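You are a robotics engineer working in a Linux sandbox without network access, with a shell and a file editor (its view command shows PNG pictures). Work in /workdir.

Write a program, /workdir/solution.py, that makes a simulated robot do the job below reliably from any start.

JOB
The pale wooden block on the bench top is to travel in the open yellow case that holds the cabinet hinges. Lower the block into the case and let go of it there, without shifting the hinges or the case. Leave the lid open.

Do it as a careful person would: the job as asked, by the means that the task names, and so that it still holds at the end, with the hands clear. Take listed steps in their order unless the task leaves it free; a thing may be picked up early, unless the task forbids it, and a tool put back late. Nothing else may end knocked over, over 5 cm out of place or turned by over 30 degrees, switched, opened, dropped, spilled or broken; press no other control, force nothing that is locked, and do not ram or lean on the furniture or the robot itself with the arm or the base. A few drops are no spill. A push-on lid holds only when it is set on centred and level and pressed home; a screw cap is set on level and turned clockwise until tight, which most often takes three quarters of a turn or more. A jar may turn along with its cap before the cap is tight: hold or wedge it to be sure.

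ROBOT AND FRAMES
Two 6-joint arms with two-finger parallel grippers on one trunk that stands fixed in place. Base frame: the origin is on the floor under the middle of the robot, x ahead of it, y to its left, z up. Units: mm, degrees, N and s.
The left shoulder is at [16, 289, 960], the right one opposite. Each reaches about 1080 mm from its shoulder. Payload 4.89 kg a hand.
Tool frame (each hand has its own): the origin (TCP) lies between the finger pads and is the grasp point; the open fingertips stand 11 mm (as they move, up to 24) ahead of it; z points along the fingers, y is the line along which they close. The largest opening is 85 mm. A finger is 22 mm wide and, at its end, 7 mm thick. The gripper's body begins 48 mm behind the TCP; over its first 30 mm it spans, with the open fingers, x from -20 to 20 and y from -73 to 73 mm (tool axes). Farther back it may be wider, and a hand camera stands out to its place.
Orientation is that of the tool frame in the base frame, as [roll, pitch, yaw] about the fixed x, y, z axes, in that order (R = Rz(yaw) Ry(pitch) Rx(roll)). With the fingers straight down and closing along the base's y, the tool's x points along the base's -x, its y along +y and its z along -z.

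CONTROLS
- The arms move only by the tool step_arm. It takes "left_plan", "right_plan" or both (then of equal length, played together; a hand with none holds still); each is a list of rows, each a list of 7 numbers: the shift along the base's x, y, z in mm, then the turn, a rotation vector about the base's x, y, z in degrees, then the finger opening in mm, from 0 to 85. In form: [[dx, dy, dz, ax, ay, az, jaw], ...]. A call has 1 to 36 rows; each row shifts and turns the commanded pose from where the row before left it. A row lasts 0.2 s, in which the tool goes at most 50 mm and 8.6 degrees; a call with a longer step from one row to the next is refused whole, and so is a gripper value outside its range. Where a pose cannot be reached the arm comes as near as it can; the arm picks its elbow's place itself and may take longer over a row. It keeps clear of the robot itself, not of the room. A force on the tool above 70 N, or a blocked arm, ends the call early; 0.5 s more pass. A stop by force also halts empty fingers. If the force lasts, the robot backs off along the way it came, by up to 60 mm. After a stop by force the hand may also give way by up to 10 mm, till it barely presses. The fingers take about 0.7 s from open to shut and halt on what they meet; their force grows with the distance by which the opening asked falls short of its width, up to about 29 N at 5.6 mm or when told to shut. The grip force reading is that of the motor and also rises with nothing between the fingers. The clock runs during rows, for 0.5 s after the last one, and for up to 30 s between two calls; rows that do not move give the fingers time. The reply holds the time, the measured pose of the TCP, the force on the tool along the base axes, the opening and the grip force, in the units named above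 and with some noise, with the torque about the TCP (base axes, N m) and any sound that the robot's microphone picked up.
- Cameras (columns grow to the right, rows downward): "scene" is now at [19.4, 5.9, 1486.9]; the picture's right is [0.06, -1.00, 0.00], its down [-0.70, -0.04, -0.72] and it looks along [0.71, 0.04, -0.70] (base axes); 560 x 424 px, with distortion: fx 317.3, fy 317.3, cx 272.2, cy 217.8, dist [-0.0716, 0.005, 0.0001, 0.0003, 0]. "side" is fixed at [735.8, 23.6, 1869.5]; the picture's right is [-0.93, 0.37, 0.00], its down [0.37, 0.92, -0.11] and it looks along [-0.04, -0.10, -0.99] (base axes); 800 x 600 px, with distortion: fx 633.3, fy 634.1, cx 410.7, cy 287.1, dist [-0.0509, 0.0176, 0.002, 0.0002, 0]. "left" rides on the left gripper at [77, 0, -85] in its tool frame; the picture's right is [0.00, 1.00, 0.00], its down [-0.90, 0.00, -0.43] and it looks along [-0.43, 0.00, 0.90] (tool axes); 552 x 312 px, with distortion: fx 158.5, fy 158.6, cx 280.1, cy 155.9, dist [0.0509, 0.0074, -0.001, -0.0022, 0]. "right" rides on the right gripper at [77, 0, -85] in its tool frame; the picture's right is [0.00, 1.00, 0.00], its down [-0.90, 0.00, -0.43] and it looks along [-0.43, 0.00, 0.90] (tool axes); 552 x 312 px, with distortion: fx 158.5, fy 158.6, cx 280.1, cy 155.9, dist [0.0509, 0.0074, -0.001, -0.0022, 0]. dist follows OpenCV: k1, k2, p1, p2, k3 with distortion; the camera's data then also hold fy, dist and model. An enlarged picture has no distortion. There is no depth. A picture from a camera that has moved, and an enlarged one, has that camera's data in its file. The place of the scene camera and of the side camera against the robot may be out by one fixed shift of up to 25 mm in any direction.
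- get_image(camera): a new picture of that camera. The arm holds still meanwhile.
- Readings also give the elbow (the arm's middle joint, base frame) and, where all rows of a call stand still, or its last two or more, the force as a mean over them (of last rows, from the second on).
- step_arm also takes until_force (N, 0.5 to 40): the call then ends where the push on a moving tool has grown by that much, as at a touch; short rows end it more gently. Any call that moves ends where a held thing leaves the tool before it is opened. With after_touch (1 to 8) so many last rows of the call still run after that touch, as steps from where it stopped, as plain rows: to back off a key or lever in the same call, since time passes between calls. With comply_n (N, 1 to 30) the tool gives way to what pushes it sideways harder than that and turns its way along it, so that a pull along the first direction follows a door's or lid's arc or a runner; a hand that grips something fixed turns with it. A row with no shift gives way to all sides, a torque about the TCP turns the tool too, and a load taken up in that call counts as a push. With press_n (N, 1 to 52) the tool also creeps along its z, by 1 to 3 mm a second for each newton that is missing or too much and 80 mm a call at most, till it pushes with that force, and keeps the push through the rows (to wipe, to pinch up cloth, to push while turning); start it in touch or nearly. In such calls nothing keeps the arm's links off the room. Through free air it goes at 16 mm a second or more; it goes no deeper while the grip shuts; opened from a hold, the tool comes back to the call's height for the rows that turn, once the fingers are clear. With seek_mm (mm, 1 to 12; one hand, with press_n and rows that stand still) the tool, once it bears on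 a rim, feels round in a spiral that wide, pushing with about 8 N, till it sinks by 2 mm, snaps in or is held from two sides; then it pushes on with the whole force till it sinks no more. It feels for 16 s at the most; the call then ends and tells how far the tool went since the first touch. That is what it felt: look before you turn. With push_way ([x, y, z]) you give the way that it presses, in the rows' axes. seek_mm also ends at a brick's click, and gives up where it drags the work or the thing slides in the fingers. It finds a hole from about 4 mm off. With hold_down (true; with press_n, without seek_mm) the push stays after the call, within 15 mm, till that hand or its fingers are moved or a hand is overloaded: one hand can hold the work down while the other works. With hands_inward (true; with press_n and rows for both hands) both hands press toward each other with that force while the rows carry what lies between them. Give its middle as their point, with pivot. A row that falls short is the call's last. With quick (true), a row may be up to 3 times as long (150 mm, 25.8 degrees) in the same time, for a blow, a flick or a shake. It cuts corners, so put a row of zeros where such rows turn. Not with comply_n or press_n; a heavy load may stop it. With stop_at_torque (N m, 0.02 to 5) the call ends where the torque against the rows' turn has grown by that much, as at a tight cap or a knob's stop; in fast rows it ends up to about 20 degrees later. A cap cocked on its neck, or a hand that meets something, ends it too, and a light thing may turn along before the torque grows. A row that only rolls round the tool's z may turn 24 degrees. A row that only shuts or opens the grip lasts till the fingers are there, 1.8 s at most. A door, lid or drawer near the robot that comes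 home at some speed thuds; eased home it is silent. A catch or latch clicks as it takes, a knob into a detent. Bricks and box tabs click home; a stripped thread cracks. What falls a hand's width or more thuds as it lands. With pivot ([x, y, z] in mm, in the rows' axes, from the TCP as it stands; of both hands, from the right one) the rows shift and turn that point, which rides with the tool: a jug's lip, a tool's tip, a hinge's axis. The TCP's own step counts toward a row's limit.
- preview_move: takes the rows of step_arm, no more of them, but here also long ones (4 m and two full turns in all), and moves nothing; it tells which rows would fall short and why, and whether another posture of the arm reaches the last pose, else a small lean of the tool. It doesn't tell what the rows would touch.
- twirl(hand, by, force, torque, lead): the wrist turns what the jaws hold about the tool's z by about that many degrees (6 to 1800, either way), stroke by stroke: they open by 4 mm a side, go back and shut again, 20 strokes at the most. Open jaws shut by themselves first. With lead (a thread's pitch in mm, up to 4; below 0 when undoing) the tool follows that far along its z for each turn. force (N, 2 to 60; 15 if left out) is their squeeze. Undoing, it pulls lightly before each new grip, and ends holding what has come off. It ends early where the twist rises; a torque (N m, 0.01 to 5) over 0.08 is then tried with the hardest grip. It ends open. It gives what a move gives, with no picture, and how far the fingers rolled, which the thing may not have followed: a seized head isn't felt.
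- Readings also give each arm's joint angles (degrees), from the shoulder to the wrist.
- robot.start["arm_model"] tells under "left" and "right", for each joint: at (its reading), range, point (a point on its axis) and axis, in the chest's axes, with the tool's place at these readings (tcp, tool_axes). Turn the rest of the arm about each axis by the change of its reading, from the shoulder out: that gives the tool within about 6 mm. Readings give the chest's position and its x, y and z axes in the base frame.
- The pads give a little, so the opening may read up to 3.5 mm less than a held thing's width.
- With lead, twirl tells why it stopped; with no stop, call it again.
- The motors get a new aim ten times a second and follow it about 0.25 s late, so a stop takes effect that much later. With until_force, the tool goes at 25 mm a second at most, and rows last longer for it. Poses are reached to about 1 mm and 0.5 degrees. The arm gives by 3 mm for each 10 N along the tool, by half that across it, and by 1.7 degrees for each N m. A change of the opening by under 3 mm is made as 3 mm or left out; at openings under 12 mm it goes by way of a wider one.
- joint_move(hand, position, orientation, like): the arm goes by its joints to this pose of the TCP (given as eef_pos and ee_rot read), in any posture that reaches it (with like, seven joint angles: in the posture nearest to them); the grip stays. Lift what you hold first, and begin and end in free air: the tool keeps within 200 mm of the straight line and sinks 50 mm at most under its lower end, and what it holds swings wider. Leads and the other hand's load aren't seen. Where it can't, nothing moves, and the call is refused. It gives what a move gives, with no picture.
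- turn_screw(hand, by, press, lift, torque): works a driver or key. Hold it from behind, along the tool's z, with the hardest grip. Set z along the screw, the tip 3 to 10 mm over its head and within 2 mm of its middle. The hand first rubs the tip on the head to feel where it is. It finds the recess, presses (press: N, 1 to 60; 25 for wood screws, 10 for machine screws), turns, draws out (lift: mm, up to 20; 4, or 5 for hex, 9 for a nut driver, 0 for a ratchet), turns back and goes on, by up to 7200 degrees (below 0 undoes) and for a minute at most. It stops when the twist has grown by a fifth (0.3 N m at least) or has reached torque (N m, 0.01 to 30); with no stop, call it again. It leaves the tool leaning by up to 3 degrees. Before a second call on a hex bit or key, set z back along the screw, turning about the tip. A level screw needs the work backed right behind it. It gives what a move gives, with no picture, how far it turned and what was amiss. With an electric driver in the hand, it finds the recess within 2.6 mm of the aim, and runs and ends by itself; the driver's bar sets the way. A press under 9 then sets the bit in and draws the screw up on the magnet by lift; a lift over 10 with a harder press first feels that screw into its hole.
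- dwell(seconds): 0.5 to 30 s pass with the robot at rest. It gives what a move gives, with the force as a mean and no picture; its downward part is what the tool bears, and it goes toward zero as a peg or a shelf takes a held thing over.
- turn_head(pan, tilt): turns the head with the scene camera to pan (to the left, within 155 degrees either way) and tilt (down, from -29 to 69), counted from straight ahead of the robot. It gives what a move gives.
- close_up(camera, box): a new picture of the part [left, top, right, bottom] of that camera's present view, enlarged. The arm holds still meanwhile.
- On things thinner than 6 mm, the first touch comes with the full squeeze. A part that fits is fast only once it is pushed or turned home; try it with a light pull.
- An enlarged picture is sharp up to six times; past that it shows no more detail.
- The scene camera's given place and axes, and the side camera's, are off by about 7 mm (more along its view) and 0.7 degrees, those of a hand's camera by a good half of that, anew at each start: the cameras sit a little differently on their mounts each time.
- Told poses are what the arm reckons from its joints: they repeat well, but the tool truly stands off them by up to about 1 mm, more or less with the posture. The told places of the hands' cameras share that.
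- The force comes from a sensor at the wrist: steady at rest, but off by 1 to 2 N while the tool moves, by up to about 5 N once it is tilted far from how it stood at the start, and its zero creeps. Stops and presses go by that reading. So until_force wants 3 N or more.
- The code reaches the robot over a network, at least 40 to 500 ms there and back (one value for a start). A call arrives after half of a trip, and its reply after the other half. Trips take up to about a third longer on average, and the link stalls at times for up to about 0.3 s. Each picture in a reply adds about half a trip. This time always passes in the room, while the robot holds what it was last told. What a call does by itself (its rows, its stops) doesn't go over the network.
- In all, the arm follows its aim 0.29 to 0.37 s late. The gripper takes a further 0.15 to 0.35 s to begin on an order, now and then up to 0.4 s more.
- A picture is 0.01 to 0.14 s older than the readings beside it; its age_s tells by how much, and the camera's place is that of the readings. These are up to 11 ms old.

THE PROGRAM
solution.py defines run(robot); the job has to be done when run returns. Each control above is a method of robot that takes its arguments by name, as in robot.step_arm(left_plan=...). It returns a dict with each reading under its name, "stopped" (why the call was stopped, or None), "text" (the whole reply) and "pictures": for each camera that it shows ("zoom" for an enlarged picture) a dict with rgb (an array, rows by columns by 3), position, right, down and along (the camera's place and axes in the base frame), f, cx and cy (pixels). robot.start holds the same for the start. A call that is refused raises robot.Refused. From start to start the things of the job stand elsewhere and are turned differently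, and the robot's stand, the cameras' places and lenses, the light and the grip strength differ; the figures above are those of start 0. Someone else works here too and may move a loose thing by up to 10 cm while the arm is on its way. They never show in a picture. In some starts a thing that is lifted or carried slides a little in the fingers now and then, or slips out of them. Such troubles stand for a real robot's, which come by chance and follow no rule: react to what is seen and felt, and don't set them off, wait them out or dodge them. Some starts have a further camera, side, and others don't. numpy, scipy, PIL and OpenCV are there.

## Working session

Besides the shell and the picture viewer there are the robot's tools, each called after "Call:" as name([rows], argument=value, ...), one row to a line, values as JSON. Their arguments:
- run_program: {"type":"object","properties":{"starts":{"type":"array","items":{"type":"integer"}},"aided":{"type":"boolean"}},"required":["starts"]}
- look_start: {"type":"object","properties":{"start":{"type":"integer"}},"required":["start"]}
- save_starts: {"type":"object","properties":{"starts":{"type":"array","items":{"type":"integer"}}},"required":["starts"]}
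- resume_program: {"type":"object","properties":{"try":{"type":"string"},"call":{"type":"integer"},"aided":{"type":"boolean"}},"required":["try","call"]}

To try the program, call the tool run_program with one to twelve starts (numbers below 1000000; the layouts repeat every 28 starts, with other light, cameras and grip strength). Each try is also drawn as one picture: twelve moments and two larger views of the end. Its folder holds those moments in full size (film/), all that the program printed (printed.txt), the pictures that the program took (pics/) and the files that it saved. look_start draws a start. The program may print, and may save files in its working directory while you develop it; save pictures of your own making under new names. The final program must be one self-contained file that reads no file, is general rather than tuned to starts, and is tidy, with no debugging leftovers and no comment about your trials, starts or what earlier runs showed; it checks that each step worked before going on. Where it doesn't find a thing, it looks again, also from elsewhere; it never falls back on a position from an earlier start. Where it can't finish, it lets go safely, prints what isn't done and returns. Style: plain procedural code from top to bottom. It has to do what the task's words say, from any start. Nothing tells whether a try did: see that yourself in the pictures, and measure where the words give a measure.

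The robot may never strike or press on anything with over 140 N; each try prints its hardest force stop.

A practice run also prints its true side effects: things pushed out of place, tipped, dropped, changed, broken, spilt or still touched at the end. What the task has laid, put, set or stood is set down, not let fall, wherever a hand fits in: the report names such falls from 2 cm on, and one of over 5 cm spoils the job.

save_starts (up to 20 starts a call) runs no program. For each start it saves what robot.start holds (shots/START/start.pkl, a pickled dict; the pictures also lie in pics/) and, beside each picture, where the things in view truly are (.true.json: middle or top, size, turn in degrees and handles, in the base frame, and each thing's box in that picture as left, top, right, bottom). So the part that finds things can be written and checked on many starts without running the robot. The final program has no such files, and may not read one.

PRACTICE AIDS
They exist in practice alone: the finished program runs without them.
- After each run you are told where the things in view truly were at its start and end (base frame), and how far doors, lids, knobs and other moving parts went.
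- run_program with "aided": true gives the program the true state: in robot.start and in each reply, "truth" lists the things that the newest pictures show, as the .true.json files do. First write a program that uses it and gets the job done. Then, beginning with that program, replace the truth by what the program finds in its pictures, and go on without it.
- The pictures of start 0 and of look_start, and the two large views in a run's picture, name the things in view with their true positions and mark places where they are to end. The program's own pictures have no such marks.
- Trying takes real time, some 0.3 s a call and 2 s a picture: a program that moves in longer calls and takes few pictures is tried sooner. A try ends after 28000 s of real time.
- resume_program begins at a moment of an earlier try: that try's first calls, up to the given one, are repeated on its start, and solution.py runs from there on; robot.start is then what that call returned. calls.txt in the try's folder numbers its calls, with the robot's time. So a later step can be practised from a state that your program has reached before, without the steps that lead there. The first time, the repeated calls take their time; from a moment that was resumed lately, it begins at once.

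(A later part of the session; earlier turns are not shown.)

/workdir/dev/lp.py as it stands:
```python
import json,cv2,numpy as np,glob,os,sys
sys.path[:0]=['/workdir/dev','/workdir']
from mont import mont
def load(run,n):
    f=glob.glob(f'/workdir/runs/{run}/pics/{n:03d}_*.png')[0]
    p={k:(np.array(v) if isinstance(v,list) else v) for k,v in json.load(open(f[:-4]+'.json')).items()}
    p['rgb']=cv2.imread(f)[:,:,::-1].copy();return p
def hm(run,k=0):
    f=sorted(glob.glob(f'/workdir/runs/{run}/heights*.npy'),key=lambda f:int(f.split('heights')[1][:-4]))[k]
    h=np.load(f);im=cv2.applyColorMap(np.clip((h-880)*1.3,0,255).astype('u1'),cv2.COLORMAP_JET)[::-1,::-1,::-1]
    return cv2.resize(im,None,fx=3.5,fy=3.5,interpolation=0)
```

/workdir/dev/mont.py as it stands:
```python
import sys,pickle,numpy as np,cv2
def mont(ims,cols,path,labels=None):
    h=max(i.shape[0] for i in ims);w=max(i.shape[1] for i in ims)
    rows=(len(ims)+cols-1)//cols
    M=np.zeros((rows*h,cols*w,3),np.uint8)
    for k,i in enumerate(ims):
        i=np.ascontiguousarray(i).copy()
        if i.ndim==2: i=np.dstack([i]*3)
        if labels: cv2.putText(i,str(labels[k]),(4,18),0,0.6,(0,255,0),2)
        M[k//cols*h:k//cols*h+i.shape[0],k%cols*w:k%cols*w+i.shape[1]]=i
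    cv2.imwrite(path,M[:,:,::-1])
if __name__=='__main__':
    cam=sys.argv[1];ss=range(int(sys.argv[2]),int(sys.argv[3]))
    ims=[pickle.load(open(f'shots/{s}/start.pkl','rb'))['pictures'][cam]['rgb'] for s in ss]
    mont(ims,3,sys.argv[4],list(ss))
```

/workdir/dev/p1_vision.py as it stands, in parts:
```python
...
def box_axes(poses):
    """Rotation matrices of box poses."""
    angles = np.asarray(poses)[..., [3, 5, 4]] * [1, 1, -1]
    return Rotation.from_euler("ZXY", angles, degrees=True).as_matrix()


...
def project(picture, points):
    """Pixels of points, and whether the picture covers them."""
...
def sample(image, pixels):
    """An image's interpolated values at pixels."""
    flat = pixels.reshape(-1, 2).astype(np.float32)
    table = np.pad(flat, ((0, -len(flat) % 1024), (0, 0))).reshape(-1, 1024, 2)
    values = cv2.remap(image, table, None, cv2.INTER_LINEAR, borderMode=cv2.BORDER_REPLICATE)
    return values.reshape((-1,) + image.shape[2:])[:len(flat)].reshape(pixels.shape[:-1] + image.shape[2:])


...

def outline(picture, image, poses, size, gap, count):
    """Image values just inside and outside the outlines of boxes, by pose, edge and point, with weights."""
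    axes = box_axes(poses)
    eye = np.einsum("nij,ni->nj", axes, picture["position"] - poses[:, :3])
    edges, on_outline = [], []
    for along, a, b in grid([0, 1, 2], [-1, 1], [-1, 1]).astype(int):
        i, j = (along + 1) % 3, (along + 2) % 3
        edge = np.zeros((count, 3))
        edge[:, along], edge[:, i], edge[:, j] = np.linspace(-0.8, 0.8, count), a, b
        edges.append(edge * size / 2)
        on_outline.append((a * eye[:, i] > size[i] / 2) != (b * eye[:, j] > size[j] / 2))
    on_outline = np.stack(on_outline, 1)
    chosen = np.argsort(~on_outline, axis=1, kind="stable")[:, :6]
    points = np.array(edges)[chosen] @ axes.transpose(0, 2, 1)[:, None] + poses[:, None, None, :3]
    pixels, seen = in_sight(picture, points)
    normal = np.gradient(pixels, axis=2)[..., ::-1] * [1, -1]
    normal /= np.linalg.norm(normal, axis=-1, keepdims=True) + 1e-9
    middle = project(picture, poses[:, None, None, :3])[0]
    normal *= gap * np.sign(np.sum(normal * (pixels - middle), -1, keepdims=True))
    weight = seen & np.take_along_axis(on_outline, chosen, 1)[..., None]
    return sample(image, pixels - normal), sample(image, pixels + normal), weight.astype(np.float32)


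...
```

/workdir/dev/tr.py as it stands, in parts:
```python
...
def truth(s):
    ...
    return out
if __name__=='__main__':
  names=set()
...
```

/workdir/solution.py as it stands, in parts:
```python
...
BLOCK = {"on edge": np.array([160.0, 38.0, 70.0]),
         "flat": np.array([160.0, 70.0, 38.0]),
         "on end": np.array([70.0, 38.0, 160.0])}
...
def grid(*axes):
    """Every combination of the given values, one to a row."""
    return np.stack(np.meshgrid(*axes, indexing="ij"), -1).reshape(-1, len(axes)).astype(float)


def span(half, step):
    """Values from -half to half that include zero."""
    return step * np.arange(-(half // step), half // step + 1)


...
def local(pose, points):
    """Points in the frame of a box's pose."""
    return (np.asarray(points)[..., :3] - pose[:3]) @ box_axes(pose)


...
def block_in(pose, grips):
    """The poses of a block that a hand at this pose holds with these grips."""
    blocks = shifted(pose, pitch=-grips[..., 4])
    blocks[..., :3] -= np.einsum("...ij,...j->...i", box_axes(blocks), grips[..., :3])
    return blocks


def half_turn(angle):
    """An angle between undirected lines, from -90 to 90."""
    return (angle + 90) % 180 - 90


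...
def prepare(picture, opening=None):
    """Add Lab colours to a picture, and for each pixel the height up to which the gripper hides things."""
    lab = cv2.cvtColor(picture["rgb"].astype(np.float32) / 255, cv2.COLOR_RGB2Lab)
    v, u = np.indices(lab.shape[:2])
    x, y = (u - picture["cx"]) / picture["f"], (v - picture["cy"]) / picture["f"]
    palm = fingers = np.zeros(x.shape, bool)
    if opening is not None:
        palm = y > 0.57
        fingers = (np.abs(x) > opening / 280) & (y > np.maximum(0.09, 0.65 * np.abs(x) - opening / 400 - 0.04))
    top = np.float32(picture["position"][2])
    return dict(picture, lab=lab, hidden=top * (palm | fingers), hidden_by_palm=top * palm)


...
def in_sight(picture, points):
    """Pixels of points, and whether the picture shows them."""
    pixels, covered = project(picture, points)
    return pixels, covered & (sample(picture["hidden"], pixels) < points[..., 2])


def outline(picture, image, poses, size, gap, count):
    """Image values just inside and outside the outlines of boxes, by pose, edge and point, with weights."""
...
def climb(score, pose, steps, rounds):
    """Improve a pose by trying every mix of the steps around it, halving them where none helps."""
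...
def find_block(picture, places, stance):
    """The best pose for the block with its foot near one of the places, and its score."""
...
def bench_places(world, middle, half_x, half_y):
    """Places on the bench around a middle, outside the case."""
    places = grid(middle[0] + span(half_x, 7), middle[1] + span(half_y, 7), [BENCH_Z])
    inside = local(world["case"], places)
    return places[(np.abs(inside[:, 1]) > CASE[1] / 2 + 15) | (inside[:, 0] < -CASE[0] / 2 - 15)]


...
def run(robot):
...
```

View /tmp/a.png

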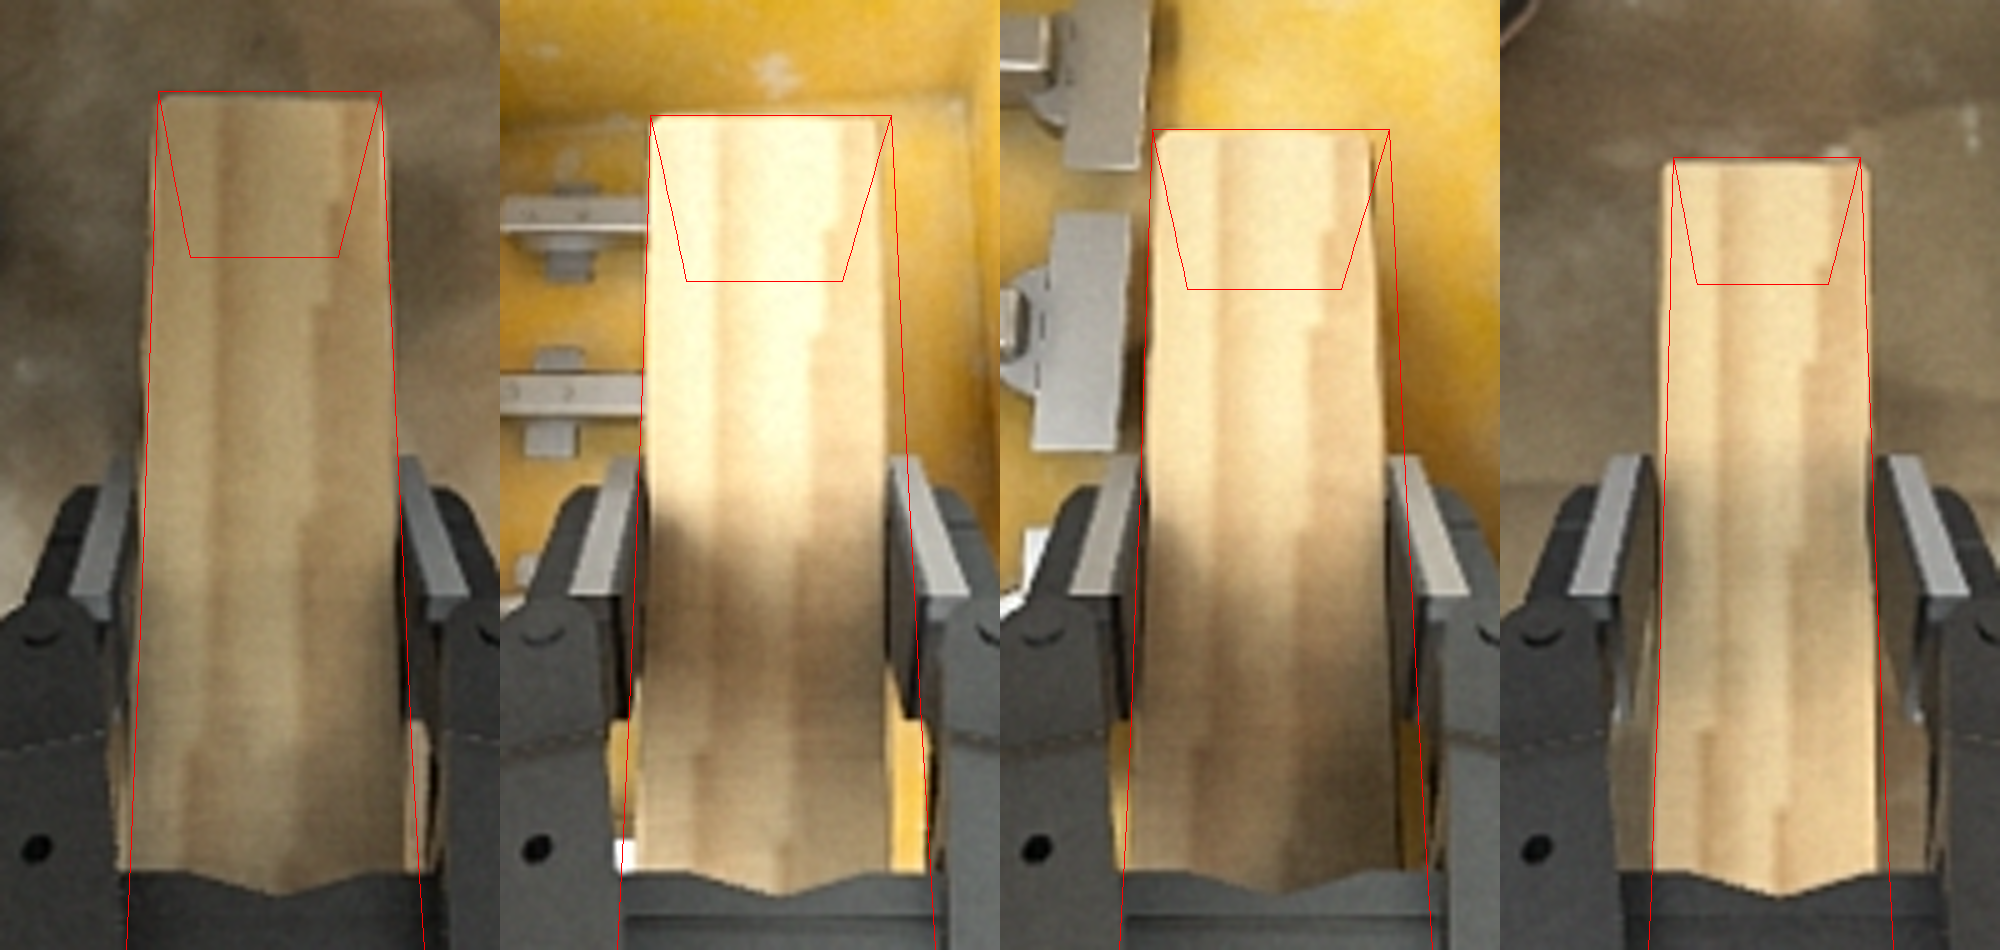

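```bash
cd /workdir && cat > dev/ds.py <<'E'
"""Labelled hand pictures from the logs of dev runs."""
import sys,glob,os,re;sys.path[:0]=['/workdir/dev','/workdir']
import numpy as np
from lp import load
from tr import truth
def arr(t): return np.array([float(v) for v in t.split()])
def items(run):
    d=f'/workdir/runs/{run}'
    ns=sorted(int(os.path.basename(f)[:3]) for h in('left','right') for f in glob.glob(f'{d}/pics/*_{h}.png'))
    ns=[n for n in ns if n>0];hands={n:('l' if os.path.exists(f'{d}/pics/{n:03d}_left.png') else 'r') for n in ns}
    out=[];pose={};width={'l':85,'r':85}
    for l in open(d+'/log.txt'):
        w=l.split()
        if not w: continue
        if w[0]=='play':
            m=re.match(r'play (\w) \[(.*?)\] ([\d.]+)',l);pose[m[1]]=arr(m[2]);width[m[1]]=float(m[3])
        elif w[0] in('case','above','hover','low','closed','grip','check') and w[1]!='held':
            n=ns[len(out)];h=hands[n]
            out.append(dict(run=run,n=n,kind=w[0],hand=h,pose=pose[h],width=width[h],line=l.strip(),s=int(run.split('start')[1])))
        elif l.startswith('set down'): out[-1]['down']=l.strip()
    assert len(out)==len(ns),(run,len(out),len(ns))
    return out
def runs(*pats): return [os.path.basename(d) for p in pats for d in sorted(glob.glob('/workdir/runs/'+p))]
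E
cat > dev/t8.py <<'E'
from ds import *
import solution as S,time
from solution import *
np.set_printoptions(suppress=True,precision=1,linewidth=200)
def scorer(picture,size,gap,sat,wood):
    image = cv2.GaussianBlur(picture["lab"], (0, 0), max(0.45 * gap, 0.6))
    def score(poses):
        inner, outer, weight = outline(picture, image, poses, size, gap, 40)
        contrast = np.linalg.norm((inner - outer) * np.float32([0.6, 1, 1]), axis=-1)
        s=contrast / (contrast + sat)
        if wood: s=s*np.clip(inner[...,2]/(inner[...,0]+16)/wood,0,1)
        edge_weight = weight.mean(2)
        support = (s * weight).mean(2) / (edge_weight + 1e-6)
        return ((np.sqrt(support) * edge_weight).sum(1) / np.maximum(edge_weight.sum(1), 1.0)) ** 2
    return score
def blocks_of(pose,v):
    # v: x,y,z,yaw,tilt,0 
    g=v.copy();g[...,3]=0
    b=block_in(pose,g);b[...,3]+=v[...,3];return b
def fit(p,pose,size,grip,sat,wood,dof):
    p=dict(p,hidden=p['hidden_by_palm'])
    rough,fine=scorer(p,size,2.0,sat,wood),scorer(p,size,1.0,sat,wood)
    gs=grip+grid(span(9,3),span(6,1.5),span(21,3)+9,[0],[0],[0])
    best=gs[np.argmax(rough(blocks_of(pose,gs)))]
    steps=np.diag([1.5,0.6,2,0.5,2,0])[dof]
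    return climb(lambda t:fine(blocks_of(pose,t)),best,steps,3)
if __name__=='__main__':
  sat,wood=float(sys.argv[1]),float(sys.argv[2]);dof=[int(c) for c in sys.argv[3]]
  errs=[];t0=time.time()
  for r in runs('009*','010*'):
    for it in items(r):
        if it['kind']=='closed' or 'down' in it:
            p=prepare(load(r,it['n']),it['width']);pose=it['pose']
            if it['kind']=='closed':
                g0=np.array([0,0,pose[2]-915,0,pose[4],0]);g,sc=fit(p,pose,BLOCK['on edge'],g0,sat,wood,dof);ref=g-g0;refz=g0[2]
                if len(sys.argv)>4: print(r,'closed',ref[:5],round(sc,2))
            else:
                g0=np.array([0,0,26,0,pose[4],0]);g,sc=fit(p,pose,BLOCK['on edge'],g0+ref,sat,wood,dof)
                t=truth(it['s']%28)['case']['top'];inside=abs(pose[1]-t[1])<150
                true=pose[2]-(920 if inside else 915);e=g[2]-ref[2]-true;errs.append(e)
                if len(sys.argv)>4: print('    ',it['n'],(g-ref-g0)[:5],round(sc,2),'true slide',round(true-26,1),'err',round(e,1))
  errs=np.array(errs);print(sys.argv[1:],'mean',errs.mean().round(2),'sd',errs.std().round(2),np.sort(errs)[[0,1,2,-3,-2,-1]],round(time.time()-t0))
E
cd dev; (python3 t8.py 12 0 012; python3 t8.py 12 0 01234;python3 t8.py 30 0.15 012) & (python3 t8.py 30 0 01234; python3 t8.py 30 0.15 01234;  python3 t8.py 30 0.15 0123); wait
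```

```text
['12', '0', '012'] mean 1.2 sd 1.19 [-1.2 -0.5 -0.5  3.1  3.3  4.1] 3
['30', '0', '01234'] mean 0.85 sd 1.41 [-2.2 -2.1 -1.4  2.3  3.5  3.8] 6
['12', '0', '01234'] mean 0.7 sd 1.49 [-2.2 -2.1 -1.4  3.1  3.5  4.3] 6
['30', '0.15', '01234'] mean 0.91 sd 1.32 [-2.2 -1.4 -1.   2.3  3.5  3.8] 6
['30', '0.15', '012'] mean 1.03 sd 1.23 [-2.  -1.2 -0.5  2.6  3.1  3.3] 3
['30', '0.15', '0123'] mean 1.17 sd 1.31 [-2.  -1.7 -0.5  3.3  3.3  3.6] 4
```

```bash
cd /workdir/dev; python3 t8.py 12 0 012 v | cut -c1-100
```

```text
009_start28 closed [-0.8  2.1  0.5  0.   0. ] 0.47
     31 [0.4 0.1 0.5 0.  0. ] 0.44 true slide 0.2 err 0.3
009_start29 closed [ 0.   0.1 -1.5  0.   0. ] 0.56
     33 [-1.5  1.2  6.5  0.   0. ] 0.46 true slide 4.2 err 2.3
009_start31 closed [-0.8 -2.4  2.   0.   0. ] 0.46
     32 [ 1.5 -0.3  0.5  0.   0. ] 0.47 true slide 0.3 err 0.2
009_start33 closed [ 0.   1.2 -1.   0.   0. ] 0.47
     32 [ 0.  -0.3  0.   0.   0. ] 0.48 true slide -0.1 err 0.1
009_start33 closed [-0.8  1.4 -1.5  0.   0. ] 0.52
     68 [ 1.1 -0.8 -1.   0.   0. ] 0.46 true slide -0.8 err -0.2
009_start34 closed [ 2.2 -3.8 -4.5  0.   0. ] 0.44
     33 [0.4 0.1 4.  0.  0. ] 0.55 true slide 3.3 err 0.7
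009_start35 closed [ 1.5 -1.2  2.5  0.   0. ] 0.46
     32 [-0.8 -0.6  5.   0.   0. ] 0.45 true slide 3.5 err 1.5
009_start35 closed [ 1.5 -2.5 13.   0.   0. ] 0.47
     59 [-0.8  0.5  6.   0.   0. ] 0.44 true slide 7.2 err -1.2
009_start36 closed [-1.9 -3.6  4.5  0.   0. ] 0.5
     33 [-1.5  0.6  5.   0.   0. ] 0.46 true slide 4.2 err 0.8
010_start38 closed [-3.8 -1.1 15.   0.   0. ] 0.52
     33 [-0.8  1.1  1.   0.   0. ] 0.47 true slide 1.1 err -0.1
010_start39 closed [-1.5  0.9  6.   0.   0. ] 0.46
     32 [-0.8 -0.4 10.   0.   0. ] 0.39 true slide 7.4 err 2.6
010_start40 closed [ 0.4 -3.1  1.   0.   0. ] 0.59
     33 [ 1.9 -0.5 14.5  0.   0. ] 0.43 true slide 12.0 err 2.5
010_start41 closed [ 0.  -1.1  3.   0.   0. ] 0.47
     32 [ 0.4  0.  -0.5  0.   0. ] 0.49 true slide -0.4 err -0.1
010_start42 closed [-1.9  2.1 -1.5  0.   0. ] 0.41
     32 [0.4 1.8 7.5 0.  0. ] 0.39 true slide 4.2 err 3.3
010_start43 closed [-1.5  3.3 -4.   0.   0. ] 0.59
     38 [ 1.1 -2.4  8.   0.   0. ] 0.5 true slide 6.1 err 1.9
     45 [ 1.5 -2.2  7.   0.   0. ] 0.47 true slide 5.8 err 1.2
     54 [ 0.  -2.5 12.   0.   0. ] 0.5 true slide 10.4 err 1.6
     62 [ 0.8 -2.4 15.   0.   0. ] 0.45 true slide 13.3 err 1.7
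     71 [ 1.5 -1.6 15.   0.   0. ] 0.4 true slide 13.5 err 1.5
010_start43 closed [-2.2  1.3 -1.5  0.   0. ] 0.43
     95 [ 0.4 -0.3  9.5  0.   0. ] 0.45 true slide 8.8 err 0.7
010_start44 closed [-4.9  3.1 11.   0.   0. ] 0.46
     34 [ 0.8 -2.1 11.   0.   0. ] 0.54 true slide 9.2 err 1.8
     42 [ 0.8 -2.1 14.   0.   0. ] 0.51 true slide 12.1 err 1.9
     53 [ 0.4 -0.6 29.5  0.   0. ] 0.54 true slide 25.4 err 4.1
010_start44 closed [-0.4  2.5 13.5  0.   0. ] 0.56
     79 [ 0.8 -1.8 -0.5  0.   0. ] 0.55 true slide 0.0 err -0.5
     85 [ 0.  -1.4  0.5  0.   0. ] 0.53 true slide 0.2 err 0.3
010_start46 closed [-3.   3.9  8.   0.   0. ] 0.52
     32 [0.8 0.8 2.  0.  0. ] 0.38 true slide 1.0 err 1.0
010_start47 closed [-1.1 -1.1  2.   0.   0. ] 0.54
     32 [-2.2 -0.4  6.   0.   0. ] 0.48 true slide 4.1 err 1.9
010_start48 closed [1.1 2.1 6.5 0.  0. ] 0.44
     33 [1.5 0.9 0.  0.  0. ] 0.36 true slide 0.5 err -0.5
010_start49 closed [0.8 0.  9.  0.  0. ] 0.48
     32 [-0.8 -0.3  9.   0.   0. ] 0.41 true slide 8.0 err 1.0
010_start50 closed [-3.8  4.8  4.   0.   0. ] 0.56
     35 [ 0.  -2.5  3.5  0.   0. ] 0.55 true slide 3.0 err 0.5
     43 [ 0.4 -2.4  9.5  0.   0. ] 0.53 true slide 8.2 err 1.3
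     54 [-1.5 -1.4 16.5  0.   0. ] 0.52 true slide 14.2 err 2.3
010_start50 closed [0.  3.6 2.  0.  0. ] 0.52
     82 [ 1.1 -1.2 12.5  0.   0. ] 0.48 true slide 9.4 err 3.1
['12', '0', '012', 'v'] mean 1.2 sd 1.19 [-1.2 -0.5 -0.5  3.1  3.3  4.1] 3
```

```bash
cd /workdir && cat > dev/t9.py <<'E'
"""Block scorer: true against best false score."""
from ds import *
import solution as S,time,pickle
from solution import *
from multiprocessing import Pool
np.set_printoptions(suppress=True,precision=2,linewidth=200)
def cases(pats=('009*','01*')):
    out=[]
    for r in runs(*pats):
        try: its=items(r)
        except Exception as e: continue
        t=truth(its[0]['s']%28);b=np.r_[t['block']['centre'],t['block']['yaw'],0,0];case=np.r_[t['case']['top'][:2],922.5,0,0,0]
        err=arr(re.search(r'head error \[(.*?)\]',open(f'/workdir/runs/{r}/log.txt').read())[1])
        for f in sorted(glob.glob(f'/workdir/runs/{r}/pics/*_zoom.png'))[:2]: out.append(dict(run=r,n=int(os.path.basename(f)[:3]),kind='head',width=None,block=b,case=case,err=err))
        for it in its:
            if it['kind']=='closed': break
            if it['kind'] in('above','hover','low'): out.append(dict(it,block=b,case=case,err=0))
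    return out
def pic(c):
    p=load(c['run'],c['n']);p['position']=p['position']+c['err'];return prepare(p,c['width'])
def one(c):
    p=pic(c);b=c['block'];w={'case':c['case']}
    mid=[870,0] if c['kind']=='head' else b if c['kind']!='above' else arr(re.search(r'\[(.*?)\]',c['line'])[1])
    half={'head':(260,640),'above':(150,220),'hover':(112,112),'low':(14,14)}[c['kind']]
    places=bench_places(w,mid,*half);near=np.linalg.norm(places[:,:2]-b[:2],axis=1)
    vis=near.min()<5 and in_sight(p,b[None,:3]+[0,0,35])[1][0]
    res=dict(run=c['run'],n=c['n'],kind=c['kind'],pos=None,neg=None,other=None)
    if vis:
        pose,sc=S.find_block(p,places,'on edge');ok=np.linalg.norm(pose[:2]-b[:2])<28 and abs(half_turn(pose[3]-b[3]))<6
        if not ok: sc=S.find_block(p,places[near<12],'on edge')[1]
        res.update(pos=sc,ok=ok,d=np.r_[local(b,pose)[:2],half_turn(pose[3]-b[3])])
        if c['kind']=='above': res['other']=max(S.find_block(p,places[near<110],st)[1] for st in('flat','on end'))
    if c['kind']!='low':
        loc=local(b,places+[0,0,35]);far=places[(np.abs(loc[:,0])>130)|(np.abs(loc[:,1])>75)]
        fits=[S.find_block(p,far,st) for st in (BLOCK if c['kind']=='above' else ['on edge'])]
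        pose,sc=max(fits,key=lambda f:f[1]);res.update(neg=sc,negpose=pose)
    return res
def report(R):
    for k in('head','above','hover','low'):
        P=sorted((round(r['pos'],2),r['run'][9:]+':'+str(r['n'])+('' if r['ok'] else '!')) for r in R if r['kind']==k and r['pos'] is not None)
        N=sorted(((round(r['neg'],2),r['run'][9:]+':'+str(r['n'])) for r in R if r['kind']==k and r['neg'] is not None),reverse=True)
        D=np.array([r['d'] for r in R if r['kind']==k and r['pos'] is not None and r['ok']])
        print(k,len(P),'miss',sum('!' in p[1] for p in P),'pos',' '.join(f'{a}({b})' for a,b in P[:5]),'med',P[len(P)//2][0],'| neg',' '.join(f'{a}({b})' for a,b in N[:5]),'med',N[len(N)//2][0] if N else '','| rms',np.sqrt((D**2).mean(0)))
    print('stance margin',sorted(round(r['pos']-r['other'],2) for r in R if r['other'] is not None)[:6])
def go():
    t0=time.time()
    with Pool(2) as P: R=P.map(one,cases(),chunksize=2)
    report(R);print(round(time.time()-t0),'s');pickle.dump(R,open('/tmp/R.pkl','wb'))
if __name__=='__main__': go()
E
cd dev; OMP_NUM_THREADS=1 OPENBLAS_NUM_THREADS=1 python3 t9.py
```

```text
head 21 miss 3 pos 0.31(50:6!) 0.36(43:6!) 0.38(43:7!) 0.46(34:6) 0.49(40:6) med 0.59 | neg 0.56(33:6) 0.46(29:7) 0.45(40:7) 0.42(43:6) 0.41(49:7) med 0.34 | rms [7.32 7.49 1.62]
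above 21 miss 0 pos 0.46(32:13) 0.46(32:15) 0.54(43:18) 0.56(46:13) 0.58(38:13) med 0.67 | neg 0.5(48:13) 0.43(32:18) 0.43(28:13) 0.41(39:13) 0.41(32:28) med 0.35 | rms [4.31 3.45 1.12]
hover 19 miss 0 pos 0.56(31:16) 0.63(34:16) 0.63(49:15) 0.63(50:18) 0.66(41:16) med 0.72 | neg 0.46(50:18) 0.41(43:20) 0.35(31:16) 0.35(29:15) 0.34(47:15) med 0.32 | rms [2.83 2.38 0.53]
low 19 miss 0 pos 0.49(34:20) 0.51(41:20) 0.51(44:20) 0.53(31:20) 0.54(40:20) med 0.58 | neg  med  | rms [5.56 2.35 0.55]
stance margin [0.07, 0.09, 0.14, 0.16, 0.19, 0.2]
29 s
```

```bash
cd /workdir && cat > dev/t10.py <<'E'
from t9 import *
import inspect
src=inspect.getsource(S.outline).replace('def outline','def outline2').replace('return sample(image, pixels - normal), sample(image, pixels + normal), weight.astype(np.float32)','return pixels,normal,weight.astype(np.float32)')
exec(src)
O=dict(a.split('=') for a in sys.argv[1:]);O={k:float(v) for k,v in O.items()};print(O)
def block_scorer(picture, size, bench, gap, count):
    image = cv2.GaussianBlur(picture["lab"], (0, 0), 0.45 * gap)
    case_yellow = 0.7 * bench[2] + 25
    gy,gx=np.gradient(image*np.float32([0.5,1,1]),axis=(0,1))
    J=np.dstack([(gx*gx).sum(2),(gx*gy).sum(2),(gy*gy).sum(2)])
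    def score(poses):
        pixels,normal,weight=outline2(picture,image,poses,size,gap,count)
        inner,outer=sample(image,pixels-normal),sample(image,pixels+normal)
        yellow, beyond = inner[..., 2], outer[..., 2]
        step = np.where(beyond > case_yellow, 0.4 * (beyond - yellow), yellow - np.maximum(beyond, bench[2] - 4))
        dl=inner[..., 0] - outer[..., 0]
        wooden = np.clip((yellow - bench[2] + 8) / 8, 0, 1) * np.clip((case_yellow + 6 - yellow) / 6, 0, 1)
        if O.get('wash'):
            washed=np.clip((inner[...,0]-O['wash'])/5,0,1)
            step=np.where(washed>0,np.maximum(step,washed*O.get('wk',0.3)*dl),step);wooden=np.maximum(wooden,washed*np.clip(yellow/8,0,1)*np.clip((case_yellow + 6 - yellow) / 6, 0, 1))
        step += O.get('lk',0.15) * np.minimum(np.abs(dl), 30)
        support = step / (np.abs(step) + O.get('sat',4)) * wooden
        if O.get('ori'):
            j=sample(J,pixels);n=normal/gap
            ag=(j[...,0]*n[...,0]**2+2*j[...,1]*n[...,0]*n[...,1]+j[...,2]*n[...,1]**2)/(j[...,0]+j[...,2]+O.get('eps',0.05))
            support=np.where(support>0,support*ag**O['ori'],support)
        edge_weight = weight.mean(2)
        edge_support = np.maximum((support * weight).mean(2) / (edge_weight + 1e-6), 0)
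        e=O.get('e',0.5)
        return ((edge_support**e * edge_weight).sum(1) / np.maximum(edge_weight.sum(1), 3.0)) ** (1/e)
    return score
S.block_scorer=block_scorer
go()
E
cd dev; export OMP_NUM_THREADS=1 OPENBLAS_NUM_THREADS=1; python3 t10.py wash=88; python3 t10.py wash=88 ori=1; python3 t10.py wash=88 ori=3; python3 t10.py wash=88 ori=3 sat=2; python3 t10.py wash=88 ori=3 sat=2 lk=0.3
```

```text
{'wash': 88.0}
head 21 miss 2 pos 0.31(50:6!) 0.45(43:7!) 0.46(34:6) 0.49(40:6) 0.51(43:6) med 0.63 | neg 0.45(40:7) 0.42(43:6) 0.41(49:7) 0.41(43:7) 0.41(31:6) med 0.36 | rms [7.08 7.33 1.4 ]
above 21 miss 0 pos 0.55(43:18) 0.58(38:13) 0.58(44:13) 0.59(46:13) 0.62(35:13) med 0.67 | neg 0.5(48:13) 0.43(32:18) 0.43(28:13) 0.41(39:13) 0.41(32:28) med 0.35 | rms [3.62 3.27 0.78]
hover 19 miss 0 pos 0.58(31:16) 0.63(34:16) 0.63(49:15) 0.63(50:18) 0.67(41:16) med 0.72 | neg 0.46(50:18) 0.43(42:14) 0.42(43:20) 0.36(31:16) 0.35(29:15) med 0.31 | rms [2.81 2.43 0.53]
low 19 miss 0 pos 0.49(34:20) 0.51(44:20) 0.52(41:20) 0.54(31:20) 0.54(50:22) med 0.58 | neg  med  | rms [5.56 2.37 0.55]
stance margin [0.14, 0.16, 0.19, 0.2, 0.2, 0.2]
35 s
{'wash': 88.0, 'ori': 1.0}
head 21 miss 2 pos 0.29(50:6!) 0.38(43:7!) 0.43(34:6) 0.46(40:6) 0.47(43:6) med 0.6 | neg 0.53(33:6) 0.46(28:7) 0.4(40:7) 0.37(29:7) 0.34(31:6) med 0.27 | rms [7.12 7.4  1.05]
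above 21 miss 0 pos 0.48(38:13) 0.5(43:18) 0.54(44:13) 0.55(35:13) 0.55(46:13) med 0.61 | neg 0.34(28:13) 0.33(39:13) 0.33(32:28) 0.32(32:18) 0.3(29:13) med 0.26 | rms [3.43 3.23 0.64]
hover 19 miss 0 pos 0.57(31:16) 0.6(49:15) 0.62(34:16) 0.62(50:18) 0.65(41:16) med 0.7 | neg 0.3(42:14) 0.29(50:18) 0.28(29:15) 0.26(46:16) 0.25(44:16) med 0.21 | rms [2.85 2.44 0.46]
low 19 miss 0 pos 0.48(34:20) 0.5(31:20) 0.5(41:20) 0.5(44:20) 0.54(38:20) med 0.56 | neg  med  | rms [2.73 2.47 0.49]
stance margin [0.12, 0.23, 0.23, 0.25, 0.27, 0.27]
37 s
{'wash': 88.0, 'ori': 3.0}
head 21 miss 2 pos 0.26(50:6!) 0.32(43:7!) 0.4(34:6) 0.43(40:6) 0.43(43:6) med 0.55 | neg 0.44(28:7) 0.43(29:7) 0.39(40:7) 0.37(33:6) 0.3(38:6) med 0.2 | rms [7.19 7.41 0.91]
above 21 miss 0 pos 0.36(38:13) 0.45(43:18) 0.46(35:13) 0.49(44:13) 0.49(46:13) med 0.55 | neg 0.25(50:13) 0.25(28:13) 0.24(39:13) 0.24(32:28) 0.24(29:13) med 0.19 | rms [3.51 3.27 0.7 ]
hover 19 miss 0 pos 0.55(31:16) 0.55(49:15) 0.6(34:16) 0.62(41:16) 0.62(50:18) med 0.67 | neg 0.24(42:14) 0.22(43:20) 0.21(29:15) 0.19(44:16) 0.18(48:16) med 0.15 | rms [2.81 2.48 0.43]
low 19 miss 0 pos 0.47(34:20) 0.48(31:20) 0.48(41:20) 0.48(44:20) 0.5(38:20) med 0.54 | neg  med  | rms [2.69 2.46 0.38]
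stance margin [0.08, 0.23, 0.24, 0.25, 0.25, 0.27]
37 s
{'wash': 88.0, 'ori': 3.0, 'sat': 2.0}
head 21 miss 2 pos 0.32(50:6!) 0.37(43:7!) 0.49(34:6) 0.49(43:6) 0.5(40:6) med 0.66 | neg 0.51(29:7) 0.5(28:7) 0.44(33:6) 0.4(40:7) 0.35(38:6) med 0.25 | rms [7.19 7.46 0.91]
above 21 miss 0 pos 0.45(38:13) 0.55(43:18) 0.56(35:13) 0.59(44:13) 0.61(32:13) med 0.66 | neg 0.31(29:13) 0.31(28:13) 0.29(39:13) 0.28(50:13) 0.28(40:13) med 0.25 | rms [3.4  3.37 0.62]
hover 19 miss 0 pos 0.63(31:16) 0.67(49:15) 0.69(50:18) 0.71(34:16) 0.71(41:16) med 0.77 | neg 0.31(42:14) 0.28(29:15) 0.27(43:20) 0.27(36:15) 0.25(46:16) med 0.21 | rms [2.81 2.48 0.43]
low 19 miss 0 pos 0.54(41:20) 0.55(34:20) 0.55(44:20) 0.56(31:20) 0.58(38:20) med 0.63 | neg  med  | rms [2.7  2.5  0.38]
stance margin [0.1, 0.27, 0.3, 0.31, 0.33, 0.33]
39 s
{'wash': 88.0, 'ori': 3.0, 'sat': 2.0, 'lk': 0.3}
head 21 miss 2 pos 0.34(50:6!) 0.41(43:7!) 0.51(43:6) 0.53(34:6) 0.55(40:6) med 0.69 | neg 0.56(29:7) 0.55(28:7) 0.51(40:7) 0.49(33:6) 0.43(49:6) med 0.27 | rms [7.26 7.45 0.93]
above 21 miss 0 pos 0.47(38:13) 0.58(35:13) 0.59(43:18) 0.63(32:13) 0.63(44:13) med 0.69 | neg 0.36(50:13) 0.34(28:13) 0.32(43:18) 0.32(39:13) 0.32(32:22) med 0.27 | rms [3.35 3.32 0.59]
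hover 19 miss 0 pos 0.65(31:16) 0.7(49:15) 0.71(50:18) 0.73(41:16) 0.74(34:16) med 0.8 | neg 0.32(42:14) 0.32(29:15) 0.31(33:16) 0.29(43:20) 0.29(36:15) med 0.24 | rms [2.81 2.46 0.38]
low 19 miss 0 pos 0.56(41:20) 0.57(31:20) 0.57(34:20) 0.57(44:20) 0.6(38:20) med 0.65 | neg  med  | rms [2.7  2.49 0.38]
stance margin [0.08, 0.25, 0.27, 0.27, 0.3, 0.32]
37 s
```

```bash
cd /workdir/dev && export OMP_NUM_THREADS=1 OPENBLAS_NUM_THREADS=1; python3 t10.py wash=88 ori=2 sat=2; cat > t11.py <<'E'
from t9 import *
from lp import mont
R={(r['run'][9:],r['n']):r for r in pickle.load(open('/tmp/R.pkl','rb'))};C={(c['run'][9:],c['n']):c for c in cases()}
def draw(p,im,pose,col,size=BLOCK['on edge']):
    c=grid([-1,1],[-1,1],[-1,1])
    for a in c:
        for b in c:
            if np.abs(a-b).sum()==2:
                uv=project(p,pose[:3]+(np.linspace(a,b,6)*size/2)@box_axes(pose).T)[0];cv2.polylines(im,[uv.astype(np.int32)],False,col,1)
ims=[]
for k in sys.argv[1:]:
    s,n=k.split(':');k=(s,int(n));p=pic(C[k]);im=p['rgb'].copy()
    if R[k]['neg'] is not None: draw(p,im,R[k]['negpose'],(255,0,0))
    ims.append(cv2.resize(im,(552,int(im.shape[0]*552/im.shape[1])),interpolation=cv2.INTER_AREA))
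mont(ims,3,'/tmp/a.png',sys.argv[1:])
E
python3 t11.py 38:13 50:6 43:7 29:7 28:7 33:6
```

```text
{'wash': 88.0, 'ori': 2.0, 'sat': 2.0}
head 21 miss 2 pos 0.33(50:6!) 0.41(43:7!) 0.51(34:6) 0.51(43:6) 0.52(40:6) med 0.69 | neg 0.58(33:6) 0.53(28:7) 0.44(40:7) 0.4(29:7) 0.39(38:6) med 0.27 | rms [7.1  7.42 0.99]
above 21 miss 0 pos 0.51(38:13) 0.57(43:18) 0.61(35:13) 0.62(44:13) 0.64(46:13) med 0.69 | neg 0.37(28:13) 0.34(29:13) 0.32(50:13) 0.32(40:13) 0.31(43:18) med 0.28 | rms [3.4 3.3 0.7]
hover 19 miss 0 pos 0.64(31:16) 0.69(50:18) 0.7(49:15) 0.72(34:16) 0.73(41:16) med 0.79 | neg 0.33(42:14) 0.31(29:15) 0.29(46:16) 0.29(43:20) 0.29(36:15) med 0.23 | rms [2.8  2.48 0.43]
low 19 miss 0 pos 0.55(34:20) 0.56(41:20) 0.56(44:20) 0.57(31:20) 0.6(38:20) med 0.64 | neg  med  | rms [2.68 2.5  0.36]
stance margin [0.12, 0.27, 0.29, 0.31, 0.34, 0.34]
34 s
```

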